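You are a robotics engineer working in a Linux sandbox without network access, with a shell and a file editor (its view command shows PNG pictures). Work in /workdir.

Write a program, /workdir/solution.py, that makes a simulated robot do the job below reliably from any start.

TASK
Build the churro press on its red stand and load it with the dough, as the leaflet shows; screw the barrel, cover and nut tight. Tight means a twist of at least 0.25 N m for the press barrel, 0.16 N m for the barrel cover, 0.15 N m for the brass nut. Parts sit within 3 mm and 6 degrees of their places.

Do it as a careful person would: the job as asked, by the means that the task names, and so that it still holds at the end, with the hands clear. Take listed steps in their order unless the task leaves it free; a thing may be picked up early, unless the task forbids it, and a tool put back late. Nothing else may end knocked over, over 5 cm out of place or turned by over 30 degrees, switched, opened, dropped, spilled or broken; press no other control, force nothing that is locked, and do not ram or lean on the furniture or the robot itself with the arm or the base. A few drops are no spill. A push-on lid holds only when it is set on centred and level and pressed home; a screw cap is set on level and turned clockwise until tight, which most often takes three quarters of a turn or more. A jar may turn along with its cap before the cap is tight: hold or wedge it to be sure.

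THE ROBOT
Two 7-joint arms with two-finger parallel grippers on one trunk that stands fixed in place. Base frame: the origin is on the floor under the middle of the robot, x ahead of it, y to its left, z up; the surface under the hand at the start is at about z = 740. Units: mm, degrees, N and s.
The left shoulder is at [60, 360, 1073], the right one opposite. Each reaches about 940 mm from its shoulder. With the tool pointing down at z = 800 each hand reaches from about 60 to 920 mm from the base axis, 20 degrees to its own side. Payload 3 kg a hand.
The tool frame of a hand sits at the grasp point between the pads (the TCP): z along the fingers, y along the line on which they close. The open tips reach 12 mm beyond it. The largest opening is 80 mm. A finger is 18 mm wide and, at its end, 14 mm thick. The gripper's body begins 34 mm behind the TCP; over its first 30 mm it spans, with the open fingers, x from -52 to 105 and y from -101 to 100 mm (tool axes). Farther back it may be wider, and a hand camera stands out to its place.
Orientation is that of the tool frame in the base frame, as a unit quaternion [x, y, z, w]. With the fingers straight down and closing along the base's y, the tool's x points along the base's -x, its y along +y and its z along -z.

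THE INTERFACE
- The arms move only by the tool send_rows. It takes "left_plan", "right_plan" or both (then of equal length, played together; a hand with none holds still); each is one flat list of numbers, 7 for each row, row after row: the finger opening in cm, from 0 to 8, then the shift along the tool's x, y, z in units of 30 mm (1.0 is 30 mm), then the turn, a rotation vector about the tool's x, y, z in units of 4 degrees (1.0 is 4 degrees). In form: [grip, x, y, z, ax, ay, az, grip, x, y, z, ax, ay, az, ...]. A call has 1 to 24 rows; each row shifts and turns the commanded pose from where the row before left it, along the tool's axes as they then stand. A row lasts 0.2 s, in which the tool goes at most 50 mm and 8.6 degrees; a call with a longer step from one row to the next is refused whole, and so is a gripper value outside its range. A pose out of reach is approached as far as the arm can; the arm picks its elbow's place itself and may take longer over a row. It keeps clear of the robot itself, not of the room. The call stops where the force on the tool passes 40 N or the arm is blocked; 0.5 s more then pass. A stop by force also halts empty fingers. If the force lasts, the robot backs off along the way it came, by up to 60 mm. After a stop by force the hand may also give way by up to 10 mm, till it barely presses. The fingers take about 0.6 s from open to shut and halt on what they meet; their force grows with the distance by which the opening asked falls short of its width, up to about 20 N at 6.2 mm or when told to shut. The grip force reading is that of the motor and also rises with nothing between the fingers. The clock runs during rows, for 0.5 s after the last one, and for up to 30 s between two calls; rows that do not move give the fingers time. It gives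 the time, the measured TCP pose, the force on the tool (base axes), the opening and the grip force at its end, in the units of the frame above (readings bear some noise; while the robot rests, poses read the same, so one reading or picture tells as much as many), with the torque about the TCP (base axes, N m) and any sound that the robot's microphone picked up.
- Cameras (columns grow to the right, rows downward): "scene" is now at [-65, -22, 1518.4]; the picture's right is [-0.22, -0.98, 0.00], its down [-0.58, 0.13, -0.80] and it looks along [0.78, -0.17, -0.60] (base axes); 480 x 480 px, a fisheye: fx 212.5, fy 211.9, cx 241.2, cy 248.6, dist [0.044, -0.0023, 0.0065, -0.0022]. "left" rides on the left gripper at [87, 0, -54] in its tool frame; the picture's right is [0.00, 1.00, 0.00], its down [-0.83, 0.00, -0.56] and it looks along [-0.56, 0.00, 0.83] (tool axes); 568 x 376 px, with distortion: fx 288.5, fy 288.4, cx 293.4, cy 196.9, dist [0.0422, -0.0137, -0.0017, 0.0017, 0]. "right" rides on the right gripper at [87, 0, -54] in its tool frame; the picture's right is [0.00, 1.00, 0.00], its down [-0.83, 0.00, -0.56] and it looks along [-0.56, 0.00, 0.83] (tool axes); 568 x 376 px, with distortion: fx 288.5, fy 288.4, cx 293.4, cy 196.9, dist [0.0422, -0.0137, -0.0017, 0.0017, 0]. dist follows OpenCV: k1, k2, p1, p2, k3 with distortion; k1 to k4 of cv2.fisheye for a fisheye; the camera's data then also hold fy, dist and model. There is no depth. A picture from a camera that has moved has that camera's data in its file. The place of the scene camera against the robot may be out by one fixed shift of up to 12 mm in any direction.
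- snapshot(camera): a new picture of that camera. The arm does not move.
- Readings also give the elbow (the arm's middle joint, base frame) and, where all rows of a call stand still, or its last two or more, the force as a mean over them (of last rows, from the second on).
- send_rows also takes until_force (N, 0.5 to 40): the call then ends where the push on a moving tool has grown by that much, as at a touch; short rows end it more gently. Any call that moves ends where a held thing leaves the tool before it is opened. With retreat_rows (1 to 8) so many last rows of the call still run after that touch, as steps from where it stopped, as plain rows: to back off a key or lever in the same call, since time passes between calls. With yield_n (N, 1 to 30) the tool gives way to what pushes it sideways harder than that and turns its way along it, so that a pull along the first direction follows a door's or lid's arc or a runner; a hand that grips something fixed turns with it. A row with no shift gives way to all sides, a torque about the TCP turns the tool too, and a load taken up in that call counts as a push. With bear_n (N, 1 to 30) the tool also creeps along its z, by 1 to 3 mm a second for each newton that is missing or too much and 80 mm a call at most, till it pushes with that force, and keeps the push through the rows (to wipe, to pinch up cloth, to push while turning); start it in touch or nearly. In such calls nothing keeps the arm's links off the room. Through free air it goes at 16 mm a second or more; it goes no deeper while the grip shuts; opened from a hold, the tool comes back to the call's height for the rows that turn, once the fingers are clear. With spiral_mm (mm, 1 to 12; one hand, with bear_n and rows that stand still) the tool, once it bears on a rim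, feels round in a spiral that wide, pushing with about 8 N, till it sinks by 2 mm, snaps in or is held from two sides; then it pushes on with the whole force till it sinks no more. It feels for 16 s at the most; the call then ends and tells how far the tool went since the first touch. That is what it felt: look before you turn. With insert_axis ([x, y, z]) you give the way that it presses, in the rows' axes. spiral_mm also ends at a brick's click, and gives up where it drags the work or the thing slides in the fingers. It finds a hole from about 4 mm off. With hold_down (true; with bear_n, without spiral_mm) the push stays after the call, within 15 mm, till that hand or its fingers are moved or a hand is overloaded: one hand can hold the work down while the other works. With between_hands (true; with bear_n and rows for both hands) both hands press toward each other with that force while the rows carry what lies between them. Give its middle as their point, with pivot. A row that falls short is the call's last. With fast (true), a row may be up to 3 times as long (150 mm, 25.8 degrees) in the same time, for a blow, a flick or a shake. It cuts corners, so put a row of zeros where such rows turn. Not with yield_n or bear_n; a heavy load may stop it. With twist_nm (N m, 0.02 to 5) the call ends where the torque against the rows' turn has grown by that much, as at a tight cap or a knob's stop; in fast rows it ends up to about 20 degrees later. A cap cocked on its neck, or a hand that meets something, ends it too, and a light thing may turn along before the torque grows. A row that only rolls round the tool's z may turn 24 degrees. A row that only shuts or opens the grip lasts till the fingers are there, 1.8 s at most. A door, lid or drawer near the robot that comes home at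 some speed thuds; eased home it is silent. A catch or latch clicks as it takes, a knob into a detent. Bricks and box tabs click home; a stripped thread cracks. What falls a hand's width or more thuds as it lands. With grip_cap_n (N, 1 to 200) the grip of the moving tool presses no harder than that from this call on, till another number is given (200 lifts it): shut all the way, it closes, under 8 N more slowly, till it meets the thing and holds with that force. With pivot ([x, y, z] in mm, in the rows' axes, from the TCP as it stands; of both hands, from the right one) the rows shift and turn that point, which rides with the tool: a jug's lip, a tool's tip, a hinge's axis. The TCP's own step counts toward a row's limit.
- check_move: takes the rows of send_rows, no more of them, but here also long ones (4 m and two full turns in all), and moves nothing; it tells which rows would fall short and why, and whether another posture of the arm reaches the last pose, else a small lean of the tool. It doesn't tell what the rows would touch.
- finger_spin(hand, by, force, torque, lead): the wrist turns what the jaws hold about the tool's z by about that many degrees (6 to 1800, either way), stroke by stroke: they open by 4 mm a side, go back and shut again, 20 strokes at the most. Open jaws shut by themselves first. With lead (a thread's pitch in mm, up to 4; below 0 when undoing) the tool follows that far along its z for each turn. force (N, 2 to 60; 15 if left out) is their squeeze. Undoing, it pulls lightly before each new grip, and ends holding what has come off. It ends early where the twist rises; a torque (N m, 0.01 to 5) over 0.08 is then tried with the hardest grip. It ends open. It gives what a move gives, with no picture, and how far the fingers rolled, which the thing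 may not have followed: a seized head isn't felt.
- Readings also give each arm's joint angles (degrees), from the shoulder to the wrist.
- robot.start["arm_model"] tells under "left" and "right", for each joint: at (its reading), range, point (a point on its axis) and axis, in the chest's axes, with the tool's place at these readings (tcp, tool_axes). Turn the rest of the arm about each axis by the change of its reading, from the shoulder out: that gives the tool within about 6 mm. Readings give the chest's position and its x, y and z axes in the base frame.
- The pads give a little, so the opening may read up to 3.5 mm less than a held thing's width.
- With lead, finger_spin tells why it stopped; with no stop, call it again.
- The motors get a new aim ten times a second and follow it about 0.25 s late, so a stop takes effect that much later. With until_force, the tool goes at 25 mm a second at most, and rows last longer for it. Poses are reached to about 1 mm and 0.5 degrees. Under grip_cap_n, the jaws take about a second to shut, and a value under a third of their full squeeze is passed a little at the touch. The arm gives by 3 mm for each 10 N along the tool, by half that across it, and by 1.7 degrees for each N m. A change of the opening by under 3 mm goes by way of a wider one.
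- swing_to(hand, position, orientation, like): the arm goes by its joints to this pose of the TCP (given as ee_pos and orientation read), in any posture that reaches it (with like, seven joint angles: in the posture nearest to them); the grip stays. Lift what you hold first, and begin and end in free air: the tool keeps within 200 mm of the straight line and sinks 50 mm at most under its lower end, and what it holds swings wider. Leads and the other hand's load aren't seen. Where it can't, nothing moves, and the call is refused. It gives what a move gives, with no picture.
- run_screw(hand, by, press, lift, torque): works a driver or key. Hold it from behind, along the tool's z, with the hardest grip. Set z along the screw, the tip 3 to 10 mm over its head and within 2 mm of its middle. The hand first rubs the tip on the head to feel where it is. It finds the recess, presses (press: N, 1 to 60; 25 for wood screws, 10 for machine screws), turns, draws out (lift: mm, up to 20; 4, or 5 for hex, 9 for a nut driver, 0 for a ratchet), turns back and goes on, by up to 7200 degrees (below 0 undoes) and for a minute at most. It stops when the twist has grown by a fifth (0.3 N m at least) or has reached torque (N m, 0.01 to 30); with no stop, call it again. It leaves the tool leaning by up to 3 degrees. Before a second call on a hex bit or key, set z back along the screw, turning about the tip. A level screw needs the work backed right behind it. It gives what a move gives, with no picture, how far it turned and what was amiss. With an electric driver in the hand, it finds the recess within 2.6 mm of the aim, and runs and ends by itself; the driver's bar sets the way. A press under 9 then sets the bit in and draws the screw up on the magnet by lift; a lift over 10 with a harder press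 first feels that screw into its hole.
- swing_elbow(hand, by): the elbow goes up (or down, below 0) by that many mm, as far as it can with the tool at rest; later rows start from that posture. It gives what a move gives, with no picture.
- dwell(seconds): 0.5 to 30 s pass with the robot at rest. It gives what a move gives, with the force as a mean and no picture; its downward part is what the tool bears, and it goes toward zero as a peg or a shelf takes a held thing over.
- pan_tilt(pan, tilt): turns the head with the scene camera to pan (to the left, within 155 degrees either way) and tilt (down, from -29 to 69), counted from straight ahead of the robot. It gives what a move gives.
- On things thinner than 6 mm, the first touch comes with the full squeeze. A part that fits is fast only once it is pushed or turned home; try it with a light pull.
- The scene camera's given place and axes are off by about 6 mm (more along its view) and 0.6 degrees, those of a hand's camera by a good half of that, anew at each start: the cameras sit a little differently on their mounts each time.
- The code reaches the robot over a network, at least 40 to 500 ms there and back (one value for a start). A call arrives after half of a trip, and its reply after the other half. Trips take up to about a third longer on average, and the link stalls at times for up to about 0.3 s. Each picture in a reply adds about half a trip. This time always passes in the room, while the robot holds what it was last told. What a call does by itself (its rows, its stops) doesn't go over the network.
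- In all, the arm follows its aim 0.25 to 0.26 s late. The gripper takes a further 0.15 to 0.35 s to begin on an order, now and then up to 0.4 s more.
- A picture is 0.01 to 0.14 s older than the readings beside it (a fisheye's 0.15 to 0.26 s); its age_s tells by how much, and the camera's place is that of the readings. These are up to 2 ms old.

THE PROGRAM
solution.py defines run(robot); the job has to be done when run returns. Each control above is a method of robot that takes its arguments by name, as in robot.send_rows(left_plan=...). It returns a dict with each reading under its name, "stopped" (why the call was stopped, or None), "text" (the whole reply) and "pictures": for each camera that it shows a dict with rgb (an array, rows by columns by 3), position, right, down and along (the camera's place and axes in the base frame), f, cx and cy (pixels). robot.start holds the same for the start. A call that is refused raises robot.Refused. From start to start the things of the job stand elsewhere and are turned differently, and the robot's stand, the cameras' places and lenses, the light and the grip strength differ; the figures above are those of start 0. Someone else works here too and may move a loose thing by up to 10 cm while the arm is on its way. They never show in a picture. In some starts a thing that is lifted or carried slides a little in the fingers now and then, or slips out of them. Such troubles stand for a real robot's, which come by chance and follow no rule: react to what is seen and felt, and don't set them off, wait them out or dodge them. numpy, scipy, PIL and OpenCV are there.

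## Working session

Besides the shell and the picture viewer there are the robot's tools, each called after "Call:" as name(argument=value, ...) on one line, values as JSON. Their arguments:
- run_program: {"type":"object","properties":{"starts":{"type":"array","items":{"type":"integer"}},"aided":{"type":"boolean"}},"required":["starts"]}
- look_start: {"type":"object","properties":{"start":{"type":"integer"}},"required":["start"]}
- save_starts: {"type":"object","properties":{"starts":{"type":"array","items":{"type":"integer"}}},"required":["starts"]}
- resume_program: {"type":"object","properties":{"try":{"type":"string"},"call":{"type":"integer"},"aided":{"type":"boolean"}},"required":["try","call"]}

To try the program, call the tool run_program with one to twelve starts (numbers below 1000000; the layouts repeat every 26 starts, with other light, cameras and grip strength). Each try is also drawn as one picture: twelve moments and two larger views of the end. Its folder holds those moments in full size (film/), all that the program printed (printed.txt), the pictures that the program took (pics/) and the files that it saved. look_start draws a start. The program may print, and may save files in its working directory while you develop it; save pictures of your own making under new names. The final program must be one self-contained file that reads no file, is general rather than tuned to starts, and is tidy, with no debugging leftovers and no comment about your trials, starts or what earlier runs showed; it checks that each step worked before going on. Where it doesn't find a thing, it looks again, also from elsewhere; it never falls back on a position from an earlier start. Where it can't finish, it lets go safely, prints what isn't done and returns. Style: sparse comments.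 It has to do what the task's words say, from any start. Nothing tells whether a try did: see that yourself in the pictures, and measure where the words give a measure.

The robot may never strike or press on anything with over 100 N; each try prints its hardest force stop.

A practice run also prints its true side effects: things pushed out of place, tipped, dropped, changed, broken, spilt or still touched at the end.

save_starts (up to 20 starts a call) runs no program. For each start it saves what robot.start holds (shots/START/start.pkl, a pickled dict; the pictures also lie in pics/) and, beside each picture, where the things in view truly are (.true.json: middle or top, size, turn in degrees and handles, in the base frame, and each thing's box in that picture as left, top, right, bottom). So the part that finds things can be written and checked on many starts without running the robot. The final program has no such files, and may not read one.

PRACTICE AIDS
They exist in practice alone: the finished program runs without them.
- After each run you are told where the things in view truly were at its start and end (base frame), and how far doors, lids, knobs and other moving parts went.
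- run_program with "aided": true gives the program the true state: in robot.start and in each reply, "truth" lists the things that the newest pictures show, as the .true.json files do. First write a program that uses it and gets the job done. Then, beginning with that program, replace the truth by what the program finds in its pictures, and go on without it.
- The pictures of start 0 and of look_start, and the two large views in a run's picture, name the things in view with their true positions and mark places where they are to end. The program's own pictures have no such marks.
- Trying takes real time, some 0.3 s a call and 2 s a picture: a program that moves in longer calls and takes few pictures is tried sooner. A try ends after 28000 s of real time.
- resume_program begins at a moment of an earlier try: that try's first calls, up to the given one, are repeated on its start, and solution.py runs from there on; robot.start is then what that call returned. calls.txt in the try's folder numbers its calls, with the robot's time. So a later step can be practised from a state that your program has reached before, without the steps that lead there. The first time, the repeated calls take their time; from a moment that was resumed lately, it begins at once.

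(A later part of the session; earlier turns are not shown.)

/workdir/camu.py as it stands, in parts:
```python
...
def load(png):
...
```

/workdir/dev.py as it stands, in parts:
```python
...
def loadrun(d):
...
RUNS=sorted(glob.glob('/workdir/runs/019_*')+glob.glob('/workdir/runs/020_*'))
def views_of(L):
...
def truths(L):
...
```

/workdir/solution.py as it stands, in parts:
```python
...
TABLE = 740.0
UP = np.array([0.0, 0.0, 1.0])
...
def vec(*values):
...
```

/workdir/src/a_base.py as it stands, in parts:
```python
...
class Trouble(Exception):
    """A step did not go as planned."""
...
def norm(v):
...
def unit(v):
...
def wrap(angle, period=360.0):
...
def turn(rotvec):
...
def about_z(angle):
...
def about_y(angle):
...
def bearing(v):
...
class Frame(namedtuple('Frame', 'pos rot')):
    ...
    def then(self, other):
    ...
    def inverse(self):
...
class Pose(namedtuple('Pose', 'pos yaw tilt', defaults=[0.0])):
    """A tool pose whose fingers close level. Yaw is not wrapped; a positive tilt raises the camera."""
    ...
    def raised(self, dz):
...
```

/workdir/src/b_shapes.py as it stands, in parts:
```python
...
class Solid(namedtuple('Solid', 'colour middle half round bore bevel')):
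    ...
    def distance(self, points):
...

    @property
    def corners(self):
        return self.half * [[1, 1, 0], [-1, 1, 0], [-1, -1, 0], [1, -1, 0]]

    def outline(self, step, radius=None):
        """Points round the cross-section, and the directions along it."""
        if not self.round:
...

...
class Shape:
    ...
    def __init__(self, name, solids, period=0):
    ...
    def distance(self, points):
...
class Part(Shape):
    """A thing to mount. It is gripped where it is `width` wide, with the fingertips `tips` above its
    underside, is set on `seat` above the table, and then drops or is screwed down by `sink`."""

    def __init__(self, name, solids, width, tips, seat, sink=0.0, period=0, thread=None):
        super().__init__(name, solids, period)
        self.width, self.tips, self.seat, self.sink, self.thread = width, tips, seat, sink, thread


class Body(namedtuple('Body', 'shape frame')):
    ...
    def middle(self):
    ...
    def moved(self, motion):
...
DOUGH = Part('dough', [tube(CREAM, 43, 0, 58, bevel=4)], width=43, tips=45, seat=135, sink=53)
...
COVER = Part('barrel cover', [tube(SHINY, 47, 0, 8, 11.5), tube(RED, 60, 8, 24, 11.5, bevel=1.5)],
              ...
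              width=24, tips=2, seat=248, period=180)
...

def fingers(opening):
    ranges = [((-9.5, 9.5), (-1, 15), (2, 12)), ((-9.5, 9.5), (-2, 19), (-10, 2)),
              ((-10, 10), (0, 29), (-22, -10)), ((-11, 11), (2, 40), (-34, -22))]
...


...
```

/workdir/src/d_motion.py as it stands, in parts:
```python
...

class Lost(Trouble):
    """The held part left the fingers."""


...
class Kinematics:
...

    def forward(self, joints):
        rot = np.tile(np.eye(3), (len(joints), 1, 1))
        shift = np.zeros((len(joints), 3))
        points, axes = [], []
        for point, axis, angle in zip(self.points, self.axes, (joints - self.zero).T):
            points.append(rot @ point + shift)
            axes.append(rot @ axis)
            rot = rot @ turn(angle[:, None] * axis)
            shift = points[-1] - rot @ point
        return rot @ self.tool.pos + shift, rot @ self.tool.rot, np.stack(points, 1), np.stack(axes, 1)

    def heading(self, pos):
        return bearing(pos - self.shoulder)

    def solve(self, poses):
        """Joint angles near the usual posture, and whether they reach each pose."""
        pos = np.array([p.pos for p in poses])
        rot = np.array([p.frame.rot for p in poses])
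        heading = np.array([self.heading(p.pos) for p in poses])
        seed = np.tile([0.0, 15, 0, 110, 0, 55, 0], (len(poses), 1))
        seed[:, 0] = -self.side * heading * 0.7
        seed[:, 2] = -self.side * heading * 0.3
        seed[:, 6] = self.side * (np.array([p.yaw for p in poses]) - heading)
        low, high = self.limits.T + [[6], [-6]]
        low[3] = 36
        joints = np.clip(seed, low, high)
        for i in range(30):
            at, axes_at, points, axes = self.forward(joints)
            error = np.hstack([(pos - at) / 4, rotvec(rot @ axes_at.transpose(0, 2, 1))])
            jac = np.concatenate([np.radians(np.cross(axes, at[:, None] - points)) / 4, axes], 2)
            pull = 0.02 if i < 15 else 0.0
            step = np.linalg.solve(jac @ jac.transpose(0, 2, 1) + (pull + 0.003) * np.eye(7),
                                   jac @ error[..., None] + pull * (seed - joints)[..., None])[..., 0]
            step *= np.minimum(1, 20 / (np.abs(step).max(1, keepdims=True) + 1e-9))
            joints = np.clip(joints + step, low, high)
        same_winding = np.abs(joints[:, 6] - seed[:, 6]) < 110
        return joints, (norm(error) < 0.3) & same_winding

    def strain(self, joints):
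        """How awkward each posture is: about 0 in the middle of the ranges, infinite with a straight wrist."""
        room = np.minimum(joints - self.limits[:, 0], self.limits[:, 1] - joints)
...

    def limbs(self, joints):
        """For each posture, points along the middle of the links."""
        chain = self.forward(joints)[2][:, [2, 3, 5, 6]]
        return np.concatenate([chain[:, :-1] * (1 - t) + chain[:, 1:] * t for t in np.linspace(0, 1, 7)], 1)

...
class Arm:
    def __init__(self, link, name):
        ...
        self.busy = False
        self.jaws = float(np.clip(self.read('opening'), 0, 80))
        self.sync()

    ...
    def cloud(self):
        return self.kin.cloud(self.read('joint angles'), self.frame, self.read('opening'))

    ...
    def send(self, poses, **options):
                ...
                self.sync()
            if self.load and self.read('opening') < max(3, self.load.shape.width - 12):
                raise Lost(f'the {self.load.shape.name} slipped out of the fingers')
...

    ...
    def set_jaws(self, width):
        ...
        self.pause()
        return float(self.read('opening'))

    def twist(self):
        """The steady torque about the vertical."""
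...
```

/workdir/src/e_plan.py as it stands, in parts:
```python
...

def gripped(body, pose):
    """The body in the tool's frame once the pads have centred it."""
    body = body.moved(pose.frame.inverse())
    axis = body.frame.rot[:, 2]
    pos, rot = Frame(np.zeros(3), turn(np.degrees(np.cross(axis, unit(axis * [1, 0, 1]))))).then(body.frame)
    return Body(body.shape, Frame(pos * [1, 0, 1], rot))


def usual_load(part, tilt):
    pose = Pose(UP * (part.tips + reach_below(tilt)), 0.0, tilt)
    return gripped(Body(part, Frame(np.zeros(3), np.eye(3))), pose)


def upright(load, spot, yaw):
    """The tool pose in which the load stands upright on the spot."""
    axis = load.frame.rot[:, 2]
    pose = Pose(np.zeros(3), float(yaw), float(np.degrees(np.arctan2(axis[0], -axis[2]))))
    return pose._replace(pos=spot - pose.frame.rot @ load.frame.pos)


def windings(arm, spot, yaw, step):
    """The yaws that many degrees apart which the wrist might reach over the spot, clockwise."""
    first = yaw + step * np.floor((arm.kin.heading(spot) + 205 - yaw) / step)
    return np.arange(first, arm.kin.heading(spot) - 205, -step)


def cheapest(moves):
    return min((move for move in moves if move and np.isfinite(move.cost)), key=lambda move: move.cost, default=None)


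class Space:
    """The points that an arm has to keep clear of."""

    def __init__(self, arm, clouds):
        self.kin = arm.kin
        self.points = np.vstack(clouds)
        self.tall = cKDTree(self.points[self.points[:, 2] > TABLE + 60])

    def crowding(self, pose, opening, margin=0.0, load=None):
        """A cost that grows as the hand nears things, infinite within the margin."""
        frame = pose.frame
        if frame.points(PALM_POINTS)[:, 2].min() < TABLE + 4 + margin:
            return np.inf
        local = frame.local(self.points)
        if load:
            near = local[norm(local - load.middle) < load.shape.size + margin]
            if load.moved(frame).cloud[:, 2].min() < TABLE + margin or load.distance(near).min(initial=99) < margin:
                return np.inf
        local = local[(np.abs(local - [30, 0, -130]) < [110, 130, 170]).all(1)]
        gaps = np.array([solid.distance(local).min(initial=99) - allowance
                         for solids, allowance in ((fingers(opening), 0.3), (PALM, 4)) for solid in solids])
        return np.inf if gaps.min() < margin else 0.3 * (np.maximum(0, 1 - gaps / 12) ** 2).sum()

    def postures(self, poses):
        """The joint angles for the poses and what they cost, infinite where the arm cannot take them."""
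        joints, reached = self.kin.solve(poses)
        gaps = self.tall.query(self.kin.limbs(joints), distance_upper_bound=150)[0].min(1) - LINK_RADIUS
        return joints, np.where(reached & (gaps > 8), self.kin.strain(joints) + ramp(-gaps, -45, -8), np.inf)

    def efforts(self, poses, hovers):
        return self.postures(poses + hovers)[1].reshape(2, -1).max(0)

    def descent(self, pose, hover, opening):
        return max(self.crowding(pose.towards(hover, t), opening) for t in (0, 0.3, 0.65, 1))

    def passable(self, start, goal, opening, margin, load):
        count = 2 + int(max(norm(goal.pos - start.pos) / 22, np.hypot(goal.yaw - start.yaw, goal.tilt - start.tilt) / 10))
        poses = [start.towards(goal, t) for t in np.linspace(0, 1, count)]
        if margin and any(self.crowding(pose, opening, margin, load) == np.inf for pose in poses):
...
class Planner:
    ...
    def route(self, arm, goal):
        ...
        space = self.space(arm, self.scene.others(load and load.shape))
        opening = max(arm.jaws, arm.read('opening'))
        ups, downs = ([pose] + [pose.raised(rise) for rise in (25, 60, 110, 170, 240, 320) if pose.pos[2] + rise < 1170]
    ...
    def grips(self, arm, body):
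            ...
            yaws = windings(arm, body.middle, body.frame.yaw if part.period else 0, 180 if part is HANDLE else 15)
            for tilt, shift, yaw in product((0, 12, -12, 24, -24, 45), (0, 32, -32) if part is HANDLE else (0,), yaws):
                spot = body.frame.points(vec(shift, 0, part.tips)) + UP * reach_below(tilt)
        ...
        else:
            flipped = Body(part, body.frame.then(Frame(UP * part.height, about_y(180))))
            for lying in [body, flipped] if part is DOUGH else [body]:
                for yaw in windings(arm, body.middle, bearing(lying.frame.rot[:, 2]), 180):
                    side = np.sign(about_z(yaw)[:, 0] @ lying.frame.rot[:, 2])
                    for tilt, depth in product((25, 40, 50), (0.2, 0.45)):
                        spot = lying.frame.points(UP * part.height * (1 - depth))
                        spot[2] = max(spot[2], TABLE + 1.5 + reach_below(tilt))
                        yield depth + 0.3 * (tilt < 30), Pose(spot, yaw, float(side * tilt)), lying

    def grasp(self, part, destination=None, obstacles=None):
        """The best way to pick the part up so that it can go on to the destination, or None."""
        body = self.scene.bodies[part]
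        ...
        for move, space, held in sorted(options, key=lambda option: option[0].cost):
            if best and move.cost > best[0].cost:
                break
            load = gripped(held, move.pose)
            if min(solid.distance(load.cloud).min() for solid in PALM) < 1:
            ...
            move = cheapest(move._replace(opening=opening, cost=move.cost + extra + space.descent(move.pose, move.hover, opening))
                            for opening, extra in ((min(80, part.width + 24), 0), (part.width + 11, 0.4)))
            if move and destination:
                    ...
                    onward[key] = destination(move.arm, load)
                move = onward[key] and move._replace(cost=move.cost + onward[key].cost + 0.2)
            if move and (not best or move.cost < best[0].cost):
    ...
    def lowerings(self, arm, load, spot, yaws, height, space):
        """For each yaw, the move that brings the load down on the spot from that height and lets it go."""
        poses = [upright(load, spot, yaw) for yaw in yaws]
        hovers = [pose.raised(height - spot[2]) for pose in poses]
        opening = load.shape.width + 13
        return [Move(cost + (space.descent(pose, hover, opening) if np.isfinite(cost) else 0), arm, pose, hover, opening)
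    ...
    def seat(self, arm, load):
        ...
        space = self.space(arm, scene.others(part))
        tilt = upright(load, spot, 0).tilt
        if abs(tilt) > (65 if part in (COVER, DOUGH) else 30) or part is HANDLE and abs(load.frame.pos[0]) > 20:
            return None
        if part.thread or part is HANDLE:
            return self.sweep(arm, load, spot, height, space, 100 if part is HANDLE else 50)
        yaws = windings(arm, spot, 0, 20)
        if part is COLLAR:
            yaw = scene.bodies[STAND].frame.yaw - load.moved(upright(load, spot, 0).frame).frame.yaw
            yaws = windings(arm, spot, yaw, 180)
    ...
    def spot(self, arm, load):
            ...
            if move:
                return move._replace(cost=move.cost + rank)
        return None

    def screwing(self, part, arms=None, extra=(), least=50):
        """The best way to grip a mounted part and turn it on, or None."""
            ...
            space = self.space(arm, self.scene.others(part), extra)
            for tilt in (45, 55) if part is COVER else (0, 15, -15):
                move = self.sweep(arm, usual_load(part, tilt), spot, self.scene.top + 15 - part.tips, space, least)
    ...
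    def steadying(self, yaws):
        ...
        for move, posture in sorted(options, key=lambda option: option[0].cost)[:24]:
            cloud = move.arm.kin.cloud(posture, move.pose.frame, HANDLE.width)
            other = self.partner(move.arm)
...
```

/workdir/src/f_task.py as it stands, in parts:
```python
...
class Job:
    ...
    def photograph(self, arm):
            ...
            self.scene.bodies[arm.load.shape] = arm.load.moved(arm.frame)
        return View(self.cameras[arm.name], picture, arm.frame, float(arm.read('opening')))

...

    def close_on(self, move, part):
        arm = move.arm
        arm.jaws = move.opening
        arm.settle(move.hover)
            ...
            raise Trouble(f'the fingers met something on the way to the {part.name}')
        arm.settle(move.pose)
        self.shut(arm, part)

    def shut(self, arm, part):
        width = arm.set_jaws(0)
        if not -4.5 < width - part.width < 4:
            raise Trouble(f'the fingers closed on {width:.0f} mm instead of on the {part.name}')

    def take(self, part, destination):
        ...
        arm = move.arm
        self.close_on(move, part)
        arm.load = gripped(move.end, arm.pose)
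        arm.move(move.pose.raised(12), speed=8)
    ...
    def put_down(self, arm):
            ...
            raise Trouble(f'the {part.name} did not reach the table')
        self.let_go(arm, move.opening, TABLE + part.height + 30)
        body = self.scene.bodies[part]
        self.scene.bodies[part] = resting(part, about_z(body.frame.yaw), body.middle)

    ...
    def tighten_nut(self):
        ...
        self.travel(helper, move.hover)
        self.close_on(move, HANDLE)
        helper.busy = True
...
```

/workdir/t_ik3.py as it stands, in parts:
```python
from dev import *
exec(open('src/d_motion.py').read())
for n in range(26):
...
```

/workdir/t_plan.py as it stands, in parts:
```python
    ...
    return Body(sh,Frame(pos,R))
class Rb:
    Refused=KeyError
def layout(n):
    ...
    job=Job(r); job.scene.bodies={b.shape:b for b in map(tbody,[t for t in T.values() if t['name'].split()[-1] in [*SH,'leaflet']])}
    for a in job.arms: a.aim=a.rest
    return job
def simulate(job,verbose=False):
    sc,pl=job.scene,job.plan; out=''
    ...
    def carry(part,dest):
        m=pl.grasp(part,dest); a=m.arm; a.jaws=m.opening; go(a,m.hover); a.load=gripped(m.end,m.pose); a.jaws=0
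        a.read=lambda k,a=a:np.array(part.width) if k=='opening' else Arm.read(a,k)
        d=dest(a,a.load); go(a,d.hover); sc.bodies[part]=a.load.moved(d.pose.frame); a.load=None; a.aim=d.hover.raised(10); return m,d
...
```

```bash
cd /workdir && export OMP_NUM_THREADS=1 OPENBLAS_NUM_THREADS=1; python - <<'EOF'
p='src/d_motion.py'; s=open(p).read()
a=s.index("    def forward("); b=s.index("    def limbs(")
s=s[:a]+'''    def forward(self, joints):
        """For each posture, the tool's place and axes, and a point on every joint with its axis."""
        angles = np.radians(joints - self.zero)[..., None, None]
        cross = np.cross(np.eye(3), self.axes[:, None])
        turns = np.eye(3) + np.sin(angles) * cross + (1 - np.cos(angles)) * (cross @ cross)
        for i in range(1, 7):
            turns[:, i] = turns[:, i - 1] @ turns[:, i]
        links = np.diff([*self.points, self.tool.pos], axis=0)
        chain = self.shoulder + np.cumsum(np.einsum('nkij,kj->nki', turns, links), 1)
        points = np.concatenate([np.tile(self.shoulder, (len(joints), 1, 1)), chain[:, :-1]], 1)
        return chain[:, -1], turns[:, -1] @ self.tool.rot, points, np.einsum('nkij,kj->nki', turns, self.axes)

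    def heading(self, pos):
        return bearing(pos - self.shoulder)

    def solve(self, poses):
        """Joint angles near the usual posture, and whether they reach each pose."""
        pos = np.array([p.pos for p in poses])
        rot = np.array([p.frame.rot for p in poses])
        heading = np.array([self.heading(p.pos) for p in poses])
        seed = np.tile([0.0, 15, 0, 110, 0, 55, 0], (len(poses), 1))
        seed[:, 0] = -self.side * heading * 0.7
        seed[:, 2] = -self.side * heading * 0.3
        seed[:, 6] = self.side * (np.array([p.yaw for p in poses]) - heading)
        low, high = self.limits.T + [[6], [-6]]
        low[3] = 36
        joints = np.clip(seed, low, high)
        for pull in [0.02] * 10 + [0.0] * 8:
            at, axes_at, points, axes = self.forward(joints)
            error = np.hstack([(pos - at) / 4, np.degrees(np.cross(axes_at, rot, axis=1).sum(2)) / 2])
            jac = np.concatenate([np.radians(np.cross(axes, at[:, None] - points)) / 4, axes], 2)
            step = np.linalg.solve(jac @ jac.transpose(0, 2, 1) + (pull + 0.003) * np.eye(7),
                                   jac @ error[..., None] + pull * (seed - joints)[..., None])[..., 0]
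            step *= np.minimum(1, 25 / (np.abs(step).max(1, keepdims=True) + 1e-9))
            joints = np.clip(joints + step, low, high)
        same_winding = np.abs(joints[:, 6] - seed[:, 6]) < 110
        return joints, (norm(error) < 0.3) & same_winding

    def strain(self, joints, tilts):
        """How awkward each posture is, about 0 in the middle of the ranges. A tilted tool needs a bent wrist."""
        bend = joints[:, 5] - np.interp(np.abs(tilts), (0, 25), (-33, 8))
        room = np.minimum(joints - self.limits[:, 0], self.limits[:, 1] - joints)
        room[:, 3] = np.minimum(room[:, 3] + 10, joints[:, 3] - 22)
        room[:, 5] = np.minimum(room[:, 5], bend + 5)
        cost = (np.maximum(0, 1 - room / 40) ** 2).sum(1) * 2 + (joints[:, 4] / 200) ** 2
        return np.where(bend > 8, cost, np.inf)

'''+s[b:]
open(p,'w').write(s)
p='src/e_plan.py'; s=open(p).read()
a=s.index("    def __init__(self, arm, clouds):"); b=s.index("    def efforts(")
s=s[:a]+'''    def __init__(self, arm, clouds):
        self.kin = arm.kin
        self.points = np.vstack(clouds)
        self.tall = cKDTree(self.points[self.points[:, 2] > TABLE + 60], balanced_tree=False)

    @cache
    def around(self, cell):
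        return self.points[(np.abs(self.points - 60 * np.array(cell)) < 280).all(1)]

    def crowding(self, pose, opening, margin=0.0, load=None):
        """A cost that grows as the hand nears things, infinite within the margin."""
        frame = pose.frame
        if frame.pos[2] + (PALM_POINTS @ frame.rot[2]).min() < TABLE + 4 + margin:
            return np.inf
        local = frame.local(self.around(tuple(np.round(frame.points(UP * -70) / 60))))
        if load:
            near = local[norm(local - load.middle) < load.shape.size + margin]
            if load.moved(frame).cloud[:, 2].min() < TABLE + margin or load.distance(near).min(initial=99) < margin:
                return np.inf
        x, y, z = local.T
        local = local[(x > -75) & (x < 135) & (np.abs(y) < 125) & (z < 35)]
        if not len(local):
            return 0.0
        gaps = np.array([solid.distance(local).min() - allowance
                         for solids, allowance in ((fingers(opening), 0.3), (PALM, 4)) for solid in solids])
        return np.inf if gaps.min() < margin else 0.3 * (np.maximum(0, 1 - gaps / 12) ** 2).sum()

    def postures(self, poses):
        """The joint angles for the poses and what they cost, infinite where the arm cannot take them."""
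        joints, reached = self.kin.solve(poses)
        gaps = self.tall.query(self.kin.limbs(joints), distance_upper_bound=120)[0].min(1) - LINK_RADIUS
        costs = self.kin.strain(joints, [pose.tilt for pose in poses]) + ramp(-gaps, -45, -8)
        return joints, np.where(reached & (gaps > 8), costs, np.inf)

'''+s[b:]
s=s.replace("""    @cache
    def around(self, cell):
        return self.points[(np.abs(self.points - 60 * np.array(cell)) < 280).all(1)]

""","").replace("""        self.tall = cKDTree""","""        self.around = cache(lambda cell: self.points[(np.abs(self.points - 60 * np.array(cell)) < 250).all(1)])
        self.tall = cKDTree""")
s=s.replace("product((0, 12, -12, 24, -24, 45),","product((0, 12, -12, 24, -24, 50),").replace("for tilt in (45, 55) if","for tilt in (50, 58) if")
s=s.replace("""            if best and move.cost > best[0].cost:
                break
""","""            ahead = min((m.cost for key, m in onward.items() if m and key[0] == move.arm.name), default=0)
            if best and move.cost + ahead + 0.02 > best[0].cost:
                continue
""").replace("onward[key].cost + 0.2)","onward[key].cost)")
open(p,'w').write(s)
p='src/b_shapes.py'; s=open(p).read()
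s=s.replace("def fingers(opening):","@cache\ndef fingers(opening):")
open(p,'w').write(s)
p='src/d_motion.py'; s=open(p).read()
s=s.replace("self.frame, self.read('opening'))","self.frame, self.opening)").replace("""    @property
    def cloud(self):""","""    @property
    def opening(self):
        return float(self.read('opening'))

    @property
    def cloud(self):""").replace("self.read('opening') < max","self.opening < max").replace("return float(self.read('opening'))\n\n    def twist","return self.opening\n\n    def twist").replace("float(np.clip(self.read('opening'), 0, 80))","min(self.opening, 80.0)")
open(p,'w').write(s)
for p in ('src/e_plan.py','src/f_task.py'):
    s=open(p).read().replace("float(arm.read('opening'))","arm.opening").replace("arm.read('opening')","arm.opening"); open(p,'w').write(s)
EOF
python t_plan.py 0 1 2 & python t_plan.py 3 4 5; wait
```

```text
3 TROUBLE  col:r noz:l rin:l bar:l~l290 dou:l plu:r [aside cover r0] [aside cover r0] [aside cover r0] cannot mount barrel cover 16s
0 TROUBLE  col:r noz:r rin:r bar:l/t-24~r280 dou:r plu:r [aside cover l0] [aside cover l0] [aside cover l0] cannot mount barrel cover 20s
1 TROUBLE  shut-in [aside handle r0] col:r noz:r rin:l bar:r~r290 dou:l plu:r [aside cover r0] [aside cover r0] [aside cover r0] cannot mount barrel cover 17s
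4 TROUBLE  col:l noz:r rin:r/t12 bar:r~r280 dou:l plu:r [aside cover l0] [aside cover l0] [aside cover l0] cannot mount barrel cover 25s
2 TROUBLE  col:r noz:r rin:r bar:r~r280 dou:l plu:l/t-12 [aside cover r0] [aside cover r0] [aside cover r0] cannot mount barrel cover 15s
5 TROUBLE  col:l noz:l rin:l bar:l~l280 dou:l plu:r/t-12 [aside cover r0] [aside cover r0] [aside cover r0] cannot mount barrel cover 14s
```

```bash
cd /workdir && export OMP_NUM_THREADS=1 OPENBLAS_NUM_THREADS=1; cat > t_dbg.py <<'EOF'
from t_plan import *
job=layout(3); sc,pl=job.scene,job.plan
a=job.arms[1]
for p in STEPS[:6]: sc.bodies[p]=sc.seated(p); sc.mounted.append(p)
sp=pl.space(a,sc.others(COVER))
G=[g for g in pl.grips(a,sc.bodies[COVER]) if g[1].tilt==50]; P=[g[1] for g in G]
print(sc.bodies[COVER].middle,sp.efforts(P,[p.raised(35) for p in P])); print(np.array([sp.descent(p,p.raised(35),71) for p in P]))
print(P[0],(P[0].pos[2]+PALM_POINTS@P[0].frame.rot[2]).min())
l=usual_load(COVER,50)
print(np.array([m.cost for m in pl.lowerings(a,l,sc.on_axis(COVER.seat),windings(a,sc.on_axis(0),0,10),sc.top+20,sp)]))
print(pl.seat(a,l))
EOF
python t_dbg.py 2>&1 | cut -c1-220
```

```text
[ 733. -385.  752.] [inf inf inf inf inf inf 0.1 0.  0.  0.3 inf inf inf inf inf inf inf 0.6 0.1 0.  0.  0.5 inf inf inf inf inf]
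[0.  0.  0.  0.  0.  0.  0.  0.  0.  0.  0.  inf inf inf 0.2 0.  0.  0.  0.  0.  0.  0.  0.  0.  0.  0.  0. ]
Pose(pos=array([ 733., -385.,  765.]), yaw=np.float64(195.0), tilt=50) 752.6731728667706
[inf inf inf inf inf inf inf inf inf inf inf inf inf inf inf inf inf inf inf inf inf inf inf inf inf inf inf inf inf inf inf inf inf inf inf inf inf inf inf inf inf]
None
```

```bash
cd /workdir && export OMP_NUM_THREADS=1 OPENBLAS_NUM_THREADS=1; python - <<'EOF'
p='src/d_motion.py'; s=open(p).read()
s=s.replace("""        chain = self.forward(joints)[2][:, [2, 3, 5, 6]]
""","""        pos, rot, points, _ = self.forward(joints)
        chain = np.concatenate([points[:, [2, 3, 5]], (pos - 207 * rot[:, :, 2])[:, None]], 1)
""")
open(p,'w').write(s)
EOF
python t_plan.py 0 1 2 3 4 5 6 7 8 9 10 11 12 > /tmp/a.txt 2>&1 & python t_plan.py 13 14 15 16 17 18 19 20 21 22 23 24 25 > /tmp/b.txt 2>&1; wait; cat /tmp/a.txt /tmp/b.txt
```

```text
0  col:r noz:r rin:r bar:l/t-24~r280 dou:r plu:r cov:r/t50(3.4)~r60 han:r nut:r~r280 help l -54 t-75 c1.1 17s
1  shut-in [aside handle r0] col:r noz:r rin:l bar:r~r290 dou:l plu:r cov:r/t50(3.4)~r60 han:l nut:l~l280 help r 81 t-90 c0.9 20s
2  col:r noz:r rin:r bar:r~r280 dou:l plu:l/t-12 cov:r/t50(2.5)~r270 han:r nut:r/t-12~l280 help r 118 t-90 c0.8 15s
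3  col:r noz:l rin:l bar:l~l290 dou:l plu:r cov:r/t50(2.5)~r280 han:r nut:r~r280 help r 113 t-90 c0.8 17s
4  col:l noz:r/t12 rin:r/t12 bar:r~r280 dou:l plu:r cov:r/t50(3.3)~r70 han:r nut:r~r280 help l -73 t-90 c0.9 23s
5 TROUBLE  col:l noz:l rin:l bar:l~l280 dou:l plu:r/t-12 [aside cover r0] [aside cover r0] [aside cover r0] cannot mount barrel cover 12s
6  col:l noz:l rin:l bar:l~l280 dou:l plu:l/t-12 cov:l/t50(3.6)~l50 han:l/t12 nut:r/t24~l280 help r 61 t-90 c1.1 15s
7  col:r/t-12 noz:l rin:l bar:l~l280 dou:l plu:r cov:r/t50(3.0)~l100 han:r nut:r~l280 help l -106 t-90 c0.8 17s
8 TROUBLE  col:r/t-12 noz:l rin:l bar:r~l290 dou:l plu:r/t-12 [aside cover l0] [aside cover l0] [aside cover l0] cannot mount barrel cover 12s
9  col:l noz:l rin:l bar:l~r280 dou:l plu:r cov:r/t50(2.6)~r280 han:r nut:r~r280 help r 124 t-90 c1.0 20s
10 TROUBLE  col:r noz:r rin:l bar:r~r280 dou:r plu:r [aside cover l0] [aside cover l0] [aside cover l0] cannot mount barrel cover 13s
11 TROUBLE stuck dough 1s
12 TROUBLE stuck dough 1s
13  col:r noz:l rin:l bar:r~l280 dou:l plu:r cov:l/t50(3.4)~l60 han:r nut:r~r280 help r 76 t-90 c1.0 17s
14  col:l noz:l rin:r bar:r~l280 dou:l plu:r cov:r/t50(3.2)~l80 han:l nut:r~l280 help r 90 t-90 c0.9 16s
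15  col:l noz:l [blocker dough] rin:l bar:l~l290 dou:r plu:r cov:l/t50(3.1)~r100 han:r nut:r~r280 help l -102 t-90 c0.8 19s
16 TROUBLE stuck dough 4s
17  col:r noz:r rin:l/t12 bar:r~r290 dou:l/t12 plu:r cov:r/t50(3.4)~r60 han:r nut:r~r270 help l -56 t-90 c1.1 16s
18  col:r noz:l rin:l bar:r~r280 [aside dough l50] dou:r plu:l cov:r/t50(2.5)~l280 han:l nut:r/t12~l280 help r 127 t-90 c0.8 20s
19  col:r noz:l rin:l bar:l/t-12~l280 dou:l plu:l cov:l/t50(2.6)~l270 han:r nut:r~l270 help l 53 t90 c0.9 16s
Traceback (most recent call last):
  File "/workdir/t_plan.py", line 63, in <module>
    try: out=simulate(layout(n))
             ~~~~~~~~^^^^^^^^^^^
  File "/workdir/t_plan.py", line 46, in simulate
    if pl.shut_in(p): out+=' shut-in'; aside(p)
                                       ~~~~~^^^
  File "/workdir/t_plan.py", line 44, in aside
    m,d=carry(part,pl.spot); out+=' [aside %s %s%d]'%(part.name.split()[-1],m.arm.name[0],m.pose.tilt)
        ~~~~~^^^^^^^^^^^^^^
  File "/workdir/t_plan.py", line 33, in carry
    m=pl.grasp(part,dest); a=m.arm; a.jaws=m.opening; go(a,m.hover); a.load=gripped(m.end,m.pose); a.jaws=0
                             ^^^^^
AttributeError: 'NoneType' object has no attribute 'arm'
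```

```bash
cd /workdir && export OMP_NUM_THREADS=1 OPENBLAS_NUM_THREADS=1; cat > t_dbg.py <<'EOF'
from t_plan import *
def row(c): return ''.join('.' if not np.isfinite(v) else str(min(9,int(v*3))) for v in c)
for n in (5,8,10,0,3):
    job=layout(n); sc,pl=job.scene,job.plan
    for p in STEPS[:6]: sc.bodies[p]=sc.seated(p); sc.mounted.append(p)
    for a in job.arms:
        sp=pl.space(a,sc.others(COVER)); spot=sc.on_axis(COVER.seat)
        if norm(a.kin.shoulder[:2]-spot[:2])>790: continue
        for t in (50,-66):
            l=usual_load(COVER,t); Y=windings(a,spot,0,10); P=[upright(l,spot,y) for y in Y]
            print(n,a.name[0],t,'low',row(sp.postures(P)[1]),'high',row(sp.postures([p.raised(120) for p in P])[1]),'crowd',row([sp.descent(p,p.raised(120),73) for p in P]))
for n in (11,12,16,18,22):
    job=layout(n); sc,pl=job.scene,job.plan; b=sc.bodies[DOUGH]; print(n,b.middle,b.frame.rot[:,2])
    for a in job.arms:
        sp=pl.space(a,sc.others(DOUGH)); G=list(pl.grips(a,b)); P=[g[1] for g in G]
        print('   ',a.name,row(sp.postures(P)[1]),row([sp.descent(p,p.raised(35),67) for p in P]))
EOF
python t_dbg.py 2>&1 | cut -c1-220
```

```text
5 l 50 low ......300002.................00000....... high .....520000..................0000002..... crowd 00000000000000000000000000000000000000000
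5 l -66 low ...........4.............0000............ high ...........33334........10000............ crowd ...000000000000000000000000000000......00
5 r 50 low ......200001..................00014...... high .....200000...................000126..... crowd 00000000000000000000000000000000000000000
5 r -66 low ............0001............4............ high ............00001.......43332............ crowd 000......000000000000000000000000000000..
8 l 50 low .......100003...............1000002...... high .....5200000.................0000002..... crowd 00000000000000000000000000000000000000000
8 l -66 low .........................10000........... high ...........3344.........100000........... crowd .000000000000000000000000000000000...0000
8 r 50 low ......2000001................00001....... high .....2000000.................0000025..... crowd 00000000000000000000000000000000000000000
8 r -66 low ...........00001......................... high ...........000001.........4433........... crowd 0000...000000000000000000000000000000000.
10 l 50 low .......1000..................200002...... high ......31000...................000002..... crowd 00000000000000000000000000000000000000000
10 l -66 low ............4............1000............ high ............23334.......20000............ crowd ..00000000000000000000000000000000....000
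10 r 50 low .......100001................000003...... high ......100000.................2000014..... crowd 00000000000000000000000000000000000000000
10 r -66 low ...........30000......................... high ............00000........44433........... crowd 0000....00000000000000000000000000000000.
0 r 50 low .......10000000............00000001...... high ......10000000..............00000002..... crowd 00000000000000000000000000000000000000000
0 r -66 low ..........0000000........................ high ..........000000012............5......... crowd 00....00000000000000000000000000000000...
3 l 50 low .......00000000..........0000000001...... high .....200000000............0000000012..... crowd 00000000000000000000000000000000000000000
3 l -66 low ........................00000000......... high ......................2100000000......... crowd 00000000000000000000000000000000000000000
3 r 50 low .....2100000000000000000000000000001..... high ......100000000000000000000000000001..... crowd 00000000000000000000000000000000000000000
3 r -66 low 21000000000000000........................ high 420000000000000000....................... crowd 00000000000000000000000000000000000000000
11 [819. 372. 761.] [1. 0. 0.]
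    left .................................... .......0..........00000000....000000
    right ........................ .......0....00000000....
12 [886. 346. 761.] [ 0.4 -0.9  0. ]
    left ............5.34343.2334 ........................
    right ........................ ........................
16 [704. 166. 761.] [-1.  -0.2  0. ]
    left ............10....10.... ......0000.000.0........
    right 11....11................ 0000.0............00.0..
18 [650. 251. 761.] [-0.5 -0.9  0. ]
    left 44....110000000000000000 00....00000000000000....
    right 44....11............................ 00000000....00000000....00000000....
22 [756. 172. 762.] [ 0.5 -0.9  0. ]
    left .......1....66....22.... .0.....0....00000000....
    right ........................ .0.....0....00000000....
```

```bash
cd /workdir && export OMP_NUM_THREADS=1 OPENBLAS_NUM_THREADS=1; python - <<'EOF'
import re
p='src/b_shapes.py'; s=open(p).read()
s=re.sub(r"width=[\d.]+, tips","tips",s)
s=s.replace("""It is gripped where it is `width` wide, with the fingertips `tips` above its
    underside, is set on `seat` above the table, and then drops or is screwed down by `sink`.""","""It is gripped with the fingertips `tips` above its underside, is set on
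    `seat` above the table, and then drops or is screwed down by `sink`.""")
s=s.replace("solids, width, tips, seat","solids, tips, seat").replace("self.width, self.tips, self.seat, self.sink, self.thread = width, tips,","self.tips, self.seat, self.sink, self.thread = tips,")
open(p,'w').write(s)

p='src/d_motion.py'; s=open(p).read()
s=s.replace("""            if self.load and self.opening < max(3, self.load.shape.width - 12):
""","""            if self.dropped:
""").replace("""    @property
    def cloud(self):""","""    @property
    def dropped(self):
        return self.load is not None and self.opening < max(3, span(self.load) - 14)

    @property
    def cloud(self):""")
s=s.replace("class Lost(Trouble):","""def span(load):
    \"\"\"How wide a body in the tool's frame is between the pads.\"\"\"
    x, y, z = load.cloud.T
    return 2 * np.abs(y[(np.abs(x) < 10) & (np.abs(z) < 12.5)]).max(initial=0)


class Lost(Trouble):""")
open(p,'w').write(s)

p='src/e_plan.py'; s=open(p).read()
a=s.index("def gripped("); b=s.index("def windings(")
s=s[:a]+'''def gripped(body, pose):
    """The body in the tool's frame once the pads have centred it."""
    body = body.moved(pose.frame.inverse())
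    axis = body.frame.rot[:, 2]
    if abs(axis[1]) < 0.7:
        body = body.moved(Frame(np.zeros(3), turn(np.degrees(np.cross(axis, unit(axis * [1, 0, 1]))))))
    return body.moved(Frame(body.middle * [0, -1, 0], np.eye(3)))


def usual_load(part, tilt):
    pose = Pose(UP * (part.tips + reach_below(tilt)), 0.0, tilt)
    return gripped(Body(part, Frame(np.zeros(3), np.eye(3))), pose)


def levelling(load):
    """The tilt of the tool at which the load stands upright or, failing that, lies flat; and whether it stands."""
    x, y, z = load.frame.rot[:, 2]
    tilt = float(np.degrees(np.arctan2(x, -z)))
    if abs(y) > 0.7:
        return 0.0, False
    return (tilt, True) if abs(tilt) < 62 else (wrap(tilt + 90, 180), False)


def setting(load, spot, yaw):
    """The tool pose in which the load rests on the spot."""
    pose = Pose(np.zeros(3), float(yaw), levelling(load)[0])
    body = load.moved(pose.frame)
    return pose._replace(pos=spot - vec(body.middle[:2], body.cloud[:, 2].min()))


'''+s[b:]
a=s.index("            flipped = Body("); b=s.index("    def grasp(")
s=s[:a]+'''            flipped = Body(part, body.frame.then(Frame(UP * part.height, about_y(180))))
            ways = [(body, 0, depth) for depth in (0.2, 0.45)]
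            if part is DOUGH:
                ways += [(flipped, 0, 0.2), (flipped, 0, 0.45), (body, 90, 0.5)]
            for (lying, across, depth), tilt in product(ways, (0, 12, 24, 40, 50, -12, -24)):
                for yaw in windings(arm, body.middle, bearing(lying.frame.rot[:, 2]) + across, 180):
                    spot = lying.frame.points(UP * part.height * (1 - depth))
                    spot[2] = max(spot[2], TABLE + 1.5 + reach_below(tilt))
                    yield depth, Pose(spot, yaw, tilt), lying

'''+s[b:]
s=s.replace("((min(80, part.width + 24), 0), (part.width + 11, 0.4))","((min(80, span(load) + 24), 0), (span(load) + 11, 0.4))")
s=s.replace("opening = load.shape.width + 13","opening = span(load) + 13")
s=s.replace("[upright(load, spot, yaw) for","[setting(load, spot, yaw) for").replace("load.moved(upright(load, spot, 0).frame)","load.moved(setting(load, spot, 0).frame)")
s=s.replace("""        tilt = upright(load, spot, 0).tilt
        if abs(tilt) > (65 if part in (COVER, DOUGH) else 30) or part is HANDLE and abs(load.frame.pos[0]) > 20:
""","""        tilt, stands = levelling(load)
        if not stands or abs(tilt) > 30 and part not in (COVER, DOUGH) or part is HANDLE and abs(load.middle[0]) > 20:
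""")
s=s.replace("100 if part is HANDLE else 50)","100 if part is HANDLE else 30)").replace("extra=(), least=50)","extra=(), least=30)")
s=s.replace("return move._replace(cost=move.cost + rank)","return move._replace(cost=move.cost + rank + 4 * (not levelling(load)[1]))")
s=s.replace("move.pose.frame, HANDLE.width)","move.pose.frame, 24)")
s=s.replace("""            ahead = min((m.cost for key, m in onward.items() if m and key[0] == move.arm.name), default=0)
""","""            known = [m.cost for key, m in onward.items() if m and key[0] == move.arm.name]
            ahead = min(known, default=0) if body.frame.lean < 45 else 0
""")
open(p,'w').write(s)

p='src/f_task.py'; s=open(p).read()
s=s.replace("""    def close_on(self, move, part):
        arm = move.arm
""","""    def close_on(self, move, body):
        arm, part = move.arm, body.shape
""").replace("""        arm.settle(move.pose)
        self.shut(arm, part)

    def shut(self, arm, part):
        width = arm.set_jaws(0)
        if not -4.5 < width - part.width < 4:
            raise Trouble(f'the fingers closed on {width:.0f} mm instead of on the {part.name}')
""","""        arm.settle(move.pose)
        self.shut(arm, body)

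    def shut(self, arm, body):
        width = arm.set_jaws(0)
        if not -4.5 < width - span(gripped(body, arm.aim)) < 4:
            raise Trouble(f'the fingers closed on {width:.0f} mm instead of on the {body.shape.name}')
""")
s=s.replace("""        self.close_on(move, part)
        arm.load = gripped""","""        self.close_on(move, move.end)
        arm.load = gripped""")
s=s.replace("            self.close_on(move, part)\n","            self.close_on(move, self.scene.seated(part))\n").replace("        self.shut(arm, part)\n        return True","        self.shut(arm, self.scene.seated(part))\n        return True")
s=s.replace("self.close_on(move, HANDLE)","self.close_on(move, self.scene.bodies[HANDLE])")
s=s.replace("if arm.load and arm.opening < max(3, arm.load.shape.width - 12):","if arm.dropped:")
s=s.replace("resting(part, about_z(body.frame.yaw), body.middle)","resting(part, about_z(body.frame.yaw) if body.frame.lean < 45 else body.frame.rot, body.middle)")
s=s.replace("self.let_go(arm, move.opening, TABLE + part.height + 30)","self.let_go(arm, move.opening, arm.load.moved(arm.frame).cloud[:, 2].max() + 30)")
s=s.replace("least=50","least=30")
open(p,'w').write(s)
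s=open('t_plan.py').read()
s=s.replace("a.read=lambda k,a=a:np.array(part.width) if","a.read=lambda k,a=a,w=span(a.load):np.array(w) if")
s=s.replace("""    for a in job.arms: a.aim=a.rest
""","""    for a in job.arms: a.aim=a.rest
    if n in LYING: job.scene.bodies[DOUGH]=Body(DOUGH,Frame(*LYING[n]))
""").replace("class Rb:","LYING=pickle.load(open('/workdir/lying.pkl','rb'))\nclass Rb:").replace("m=pl.grasp(part,dest); a=m.arm;","m=pl.grasp(part,dest)\n        if not m: raise Trouble(out+' no grasp '+part.name)\n        a=m.arm;")
open('t_plan.py','w').write(s)
EOF
python - <<'EOF'
from dev import *
out={}
for n in (37,38,42,44,48,41):
    d=[d for d in RUNS if d.endswith('start%d'%n)][0]; L=loadrun(d); cams,V=views_of(L); V=[v for v in V if v.l['tag']=='survey']
    sc=Scene(); sc.find_all(V); sc.calibrate(V); b=sc.bodies[DOUGH]; out[n%26]=tuple(b.frame); print(n,b.middle,b.frame.rot[:,2],truths(L)['roll']['yaw'],sc.missing)
pickle.dump(out,open('lying.pkl','wb'))
EOF
python t_plan.py 5 8 10 11 12 15 > /tmp/a.txt 2>&1 & python t_plan.py 16 18 20 21 22 23 24 25 > /tmp/b.txt 2>&1; wait; cat /tmp/a.txt /tmp/b.txt
```

```text
37 [820.43 372.62 761.5 ] [-0.01 -1.   -0.  ] 0.0 []
38 [886.59 344.67 761.5 ] [0.92 0.39 0.  ] -68.0 []
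42 [703.77 165.49 761.5 ] [ 0.2  -0.98 -0.  ] -169.0 []
44 [649.16 250.52 761.5 ] [-0.87  0.49  0.  ] -120.0 []
48 [754.98 172.59 761.5 ] [ 0.87  0.49 -0.  ] -61.0 []
41 [711.99 483.53 769.  ] [ 0. -0.  1.] -168.0 []
5  col:l noz:l rin:l bar:l~l280 dou:l plu:r/t-12 cov:l/t50(3.9)~l40 han:r/t-12 nut:r/t-12~l280 help r 80 t-75 c1.2 13s
8  col:r/t-12 noz:l rin:l bar:r~l290 dou:l plu:r/t-12 cov:l/t50(3.8)~l50 han:r nut:r~l270 help l -80 t-90 c0.9 17s
10  col:r noz:r rin:l bar:r~r280 dou:r plu:r cov:r/t50(3.9)~r40 han:r nut:r~r270 help l -79 t-75 c1.0 17s
11  [aside collar l0] col:r noz:r rin:r bar:r~r280 [aside dough l0] [aside dough l50] dou:r plu:r cov:r/t50(3.5)~r60 han:r nut:r~r280 help l -53 t-60 c1.8 25s
12  col:l noz:r rin:l bar:l~l280 [aside dough l-12] [aside dough l50] dou:r plu:r cov:l/t50(3.2)~l90 han:r nut:r/t-12~l280 help r 89 t-90 c0.9 20s
15  col:l noz:l [blocker dough] rin:l bar:l~l290 dou:r plu:r cov:l/t50(3.1)~r100 han:r nut:r~r280 help l -102 t-90 c0.8 19s
16  col:l noz:l rin:l bar:r~l280 [aside dough l12] [aside dough l50] dou:r plu:r cov:l/t50(3.1)~l110 han:r nut:l~l270 help r 101 t-90 c0.9 26s
18  col:r noz:l rin:l bar:r~r280 [aside dough l12] [aside dough l50] dou:r plu:l cov:r/t50(2.5)~l280 han:l nut:r/t12~l280 help r 127 t-90 c0.8 24s
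20 TROUBLE  shut-in [blocker nozzle] [blocker plunger] [blocker barrel] no grasp handle 4s
21  col:l noz:l rin:l bar:l~l280 dou:l plu:r cov:l/t50(3.6)~l50 han:r nut:l~l280 help r 77 t-90 c0.9 19s
22  col:r noz:l/t-12 rin:l bar:r~r280 [aside dough l12] [aside dough l50] dou:r plu:r cov:r/t50~r280 han:r nut:l/t-12~r280 help r -55 t90 c1.0 23s
23  col:l noz:l rin:l bar:l~l280 dou:l plu:l cov:l/t50(3.7)~l60 [aside handle r0] han:l nut:r/t24(3.1)~l270 help r 56 t-75 c1.2 15s
24  col:l noz:r rin:r bar:l~l290 dou:l plu:r cov:l/t50(3.9)~r120 han:r nut:r~r280 help r 104 t-90 c0.8 16s
25  col:l noz:l rin:l bar:r~l290 dou:l plu:r cov:r/t50(3.1)~r80 han:l nut:r~r280 help r 100 t-90 c0.9 17s
```

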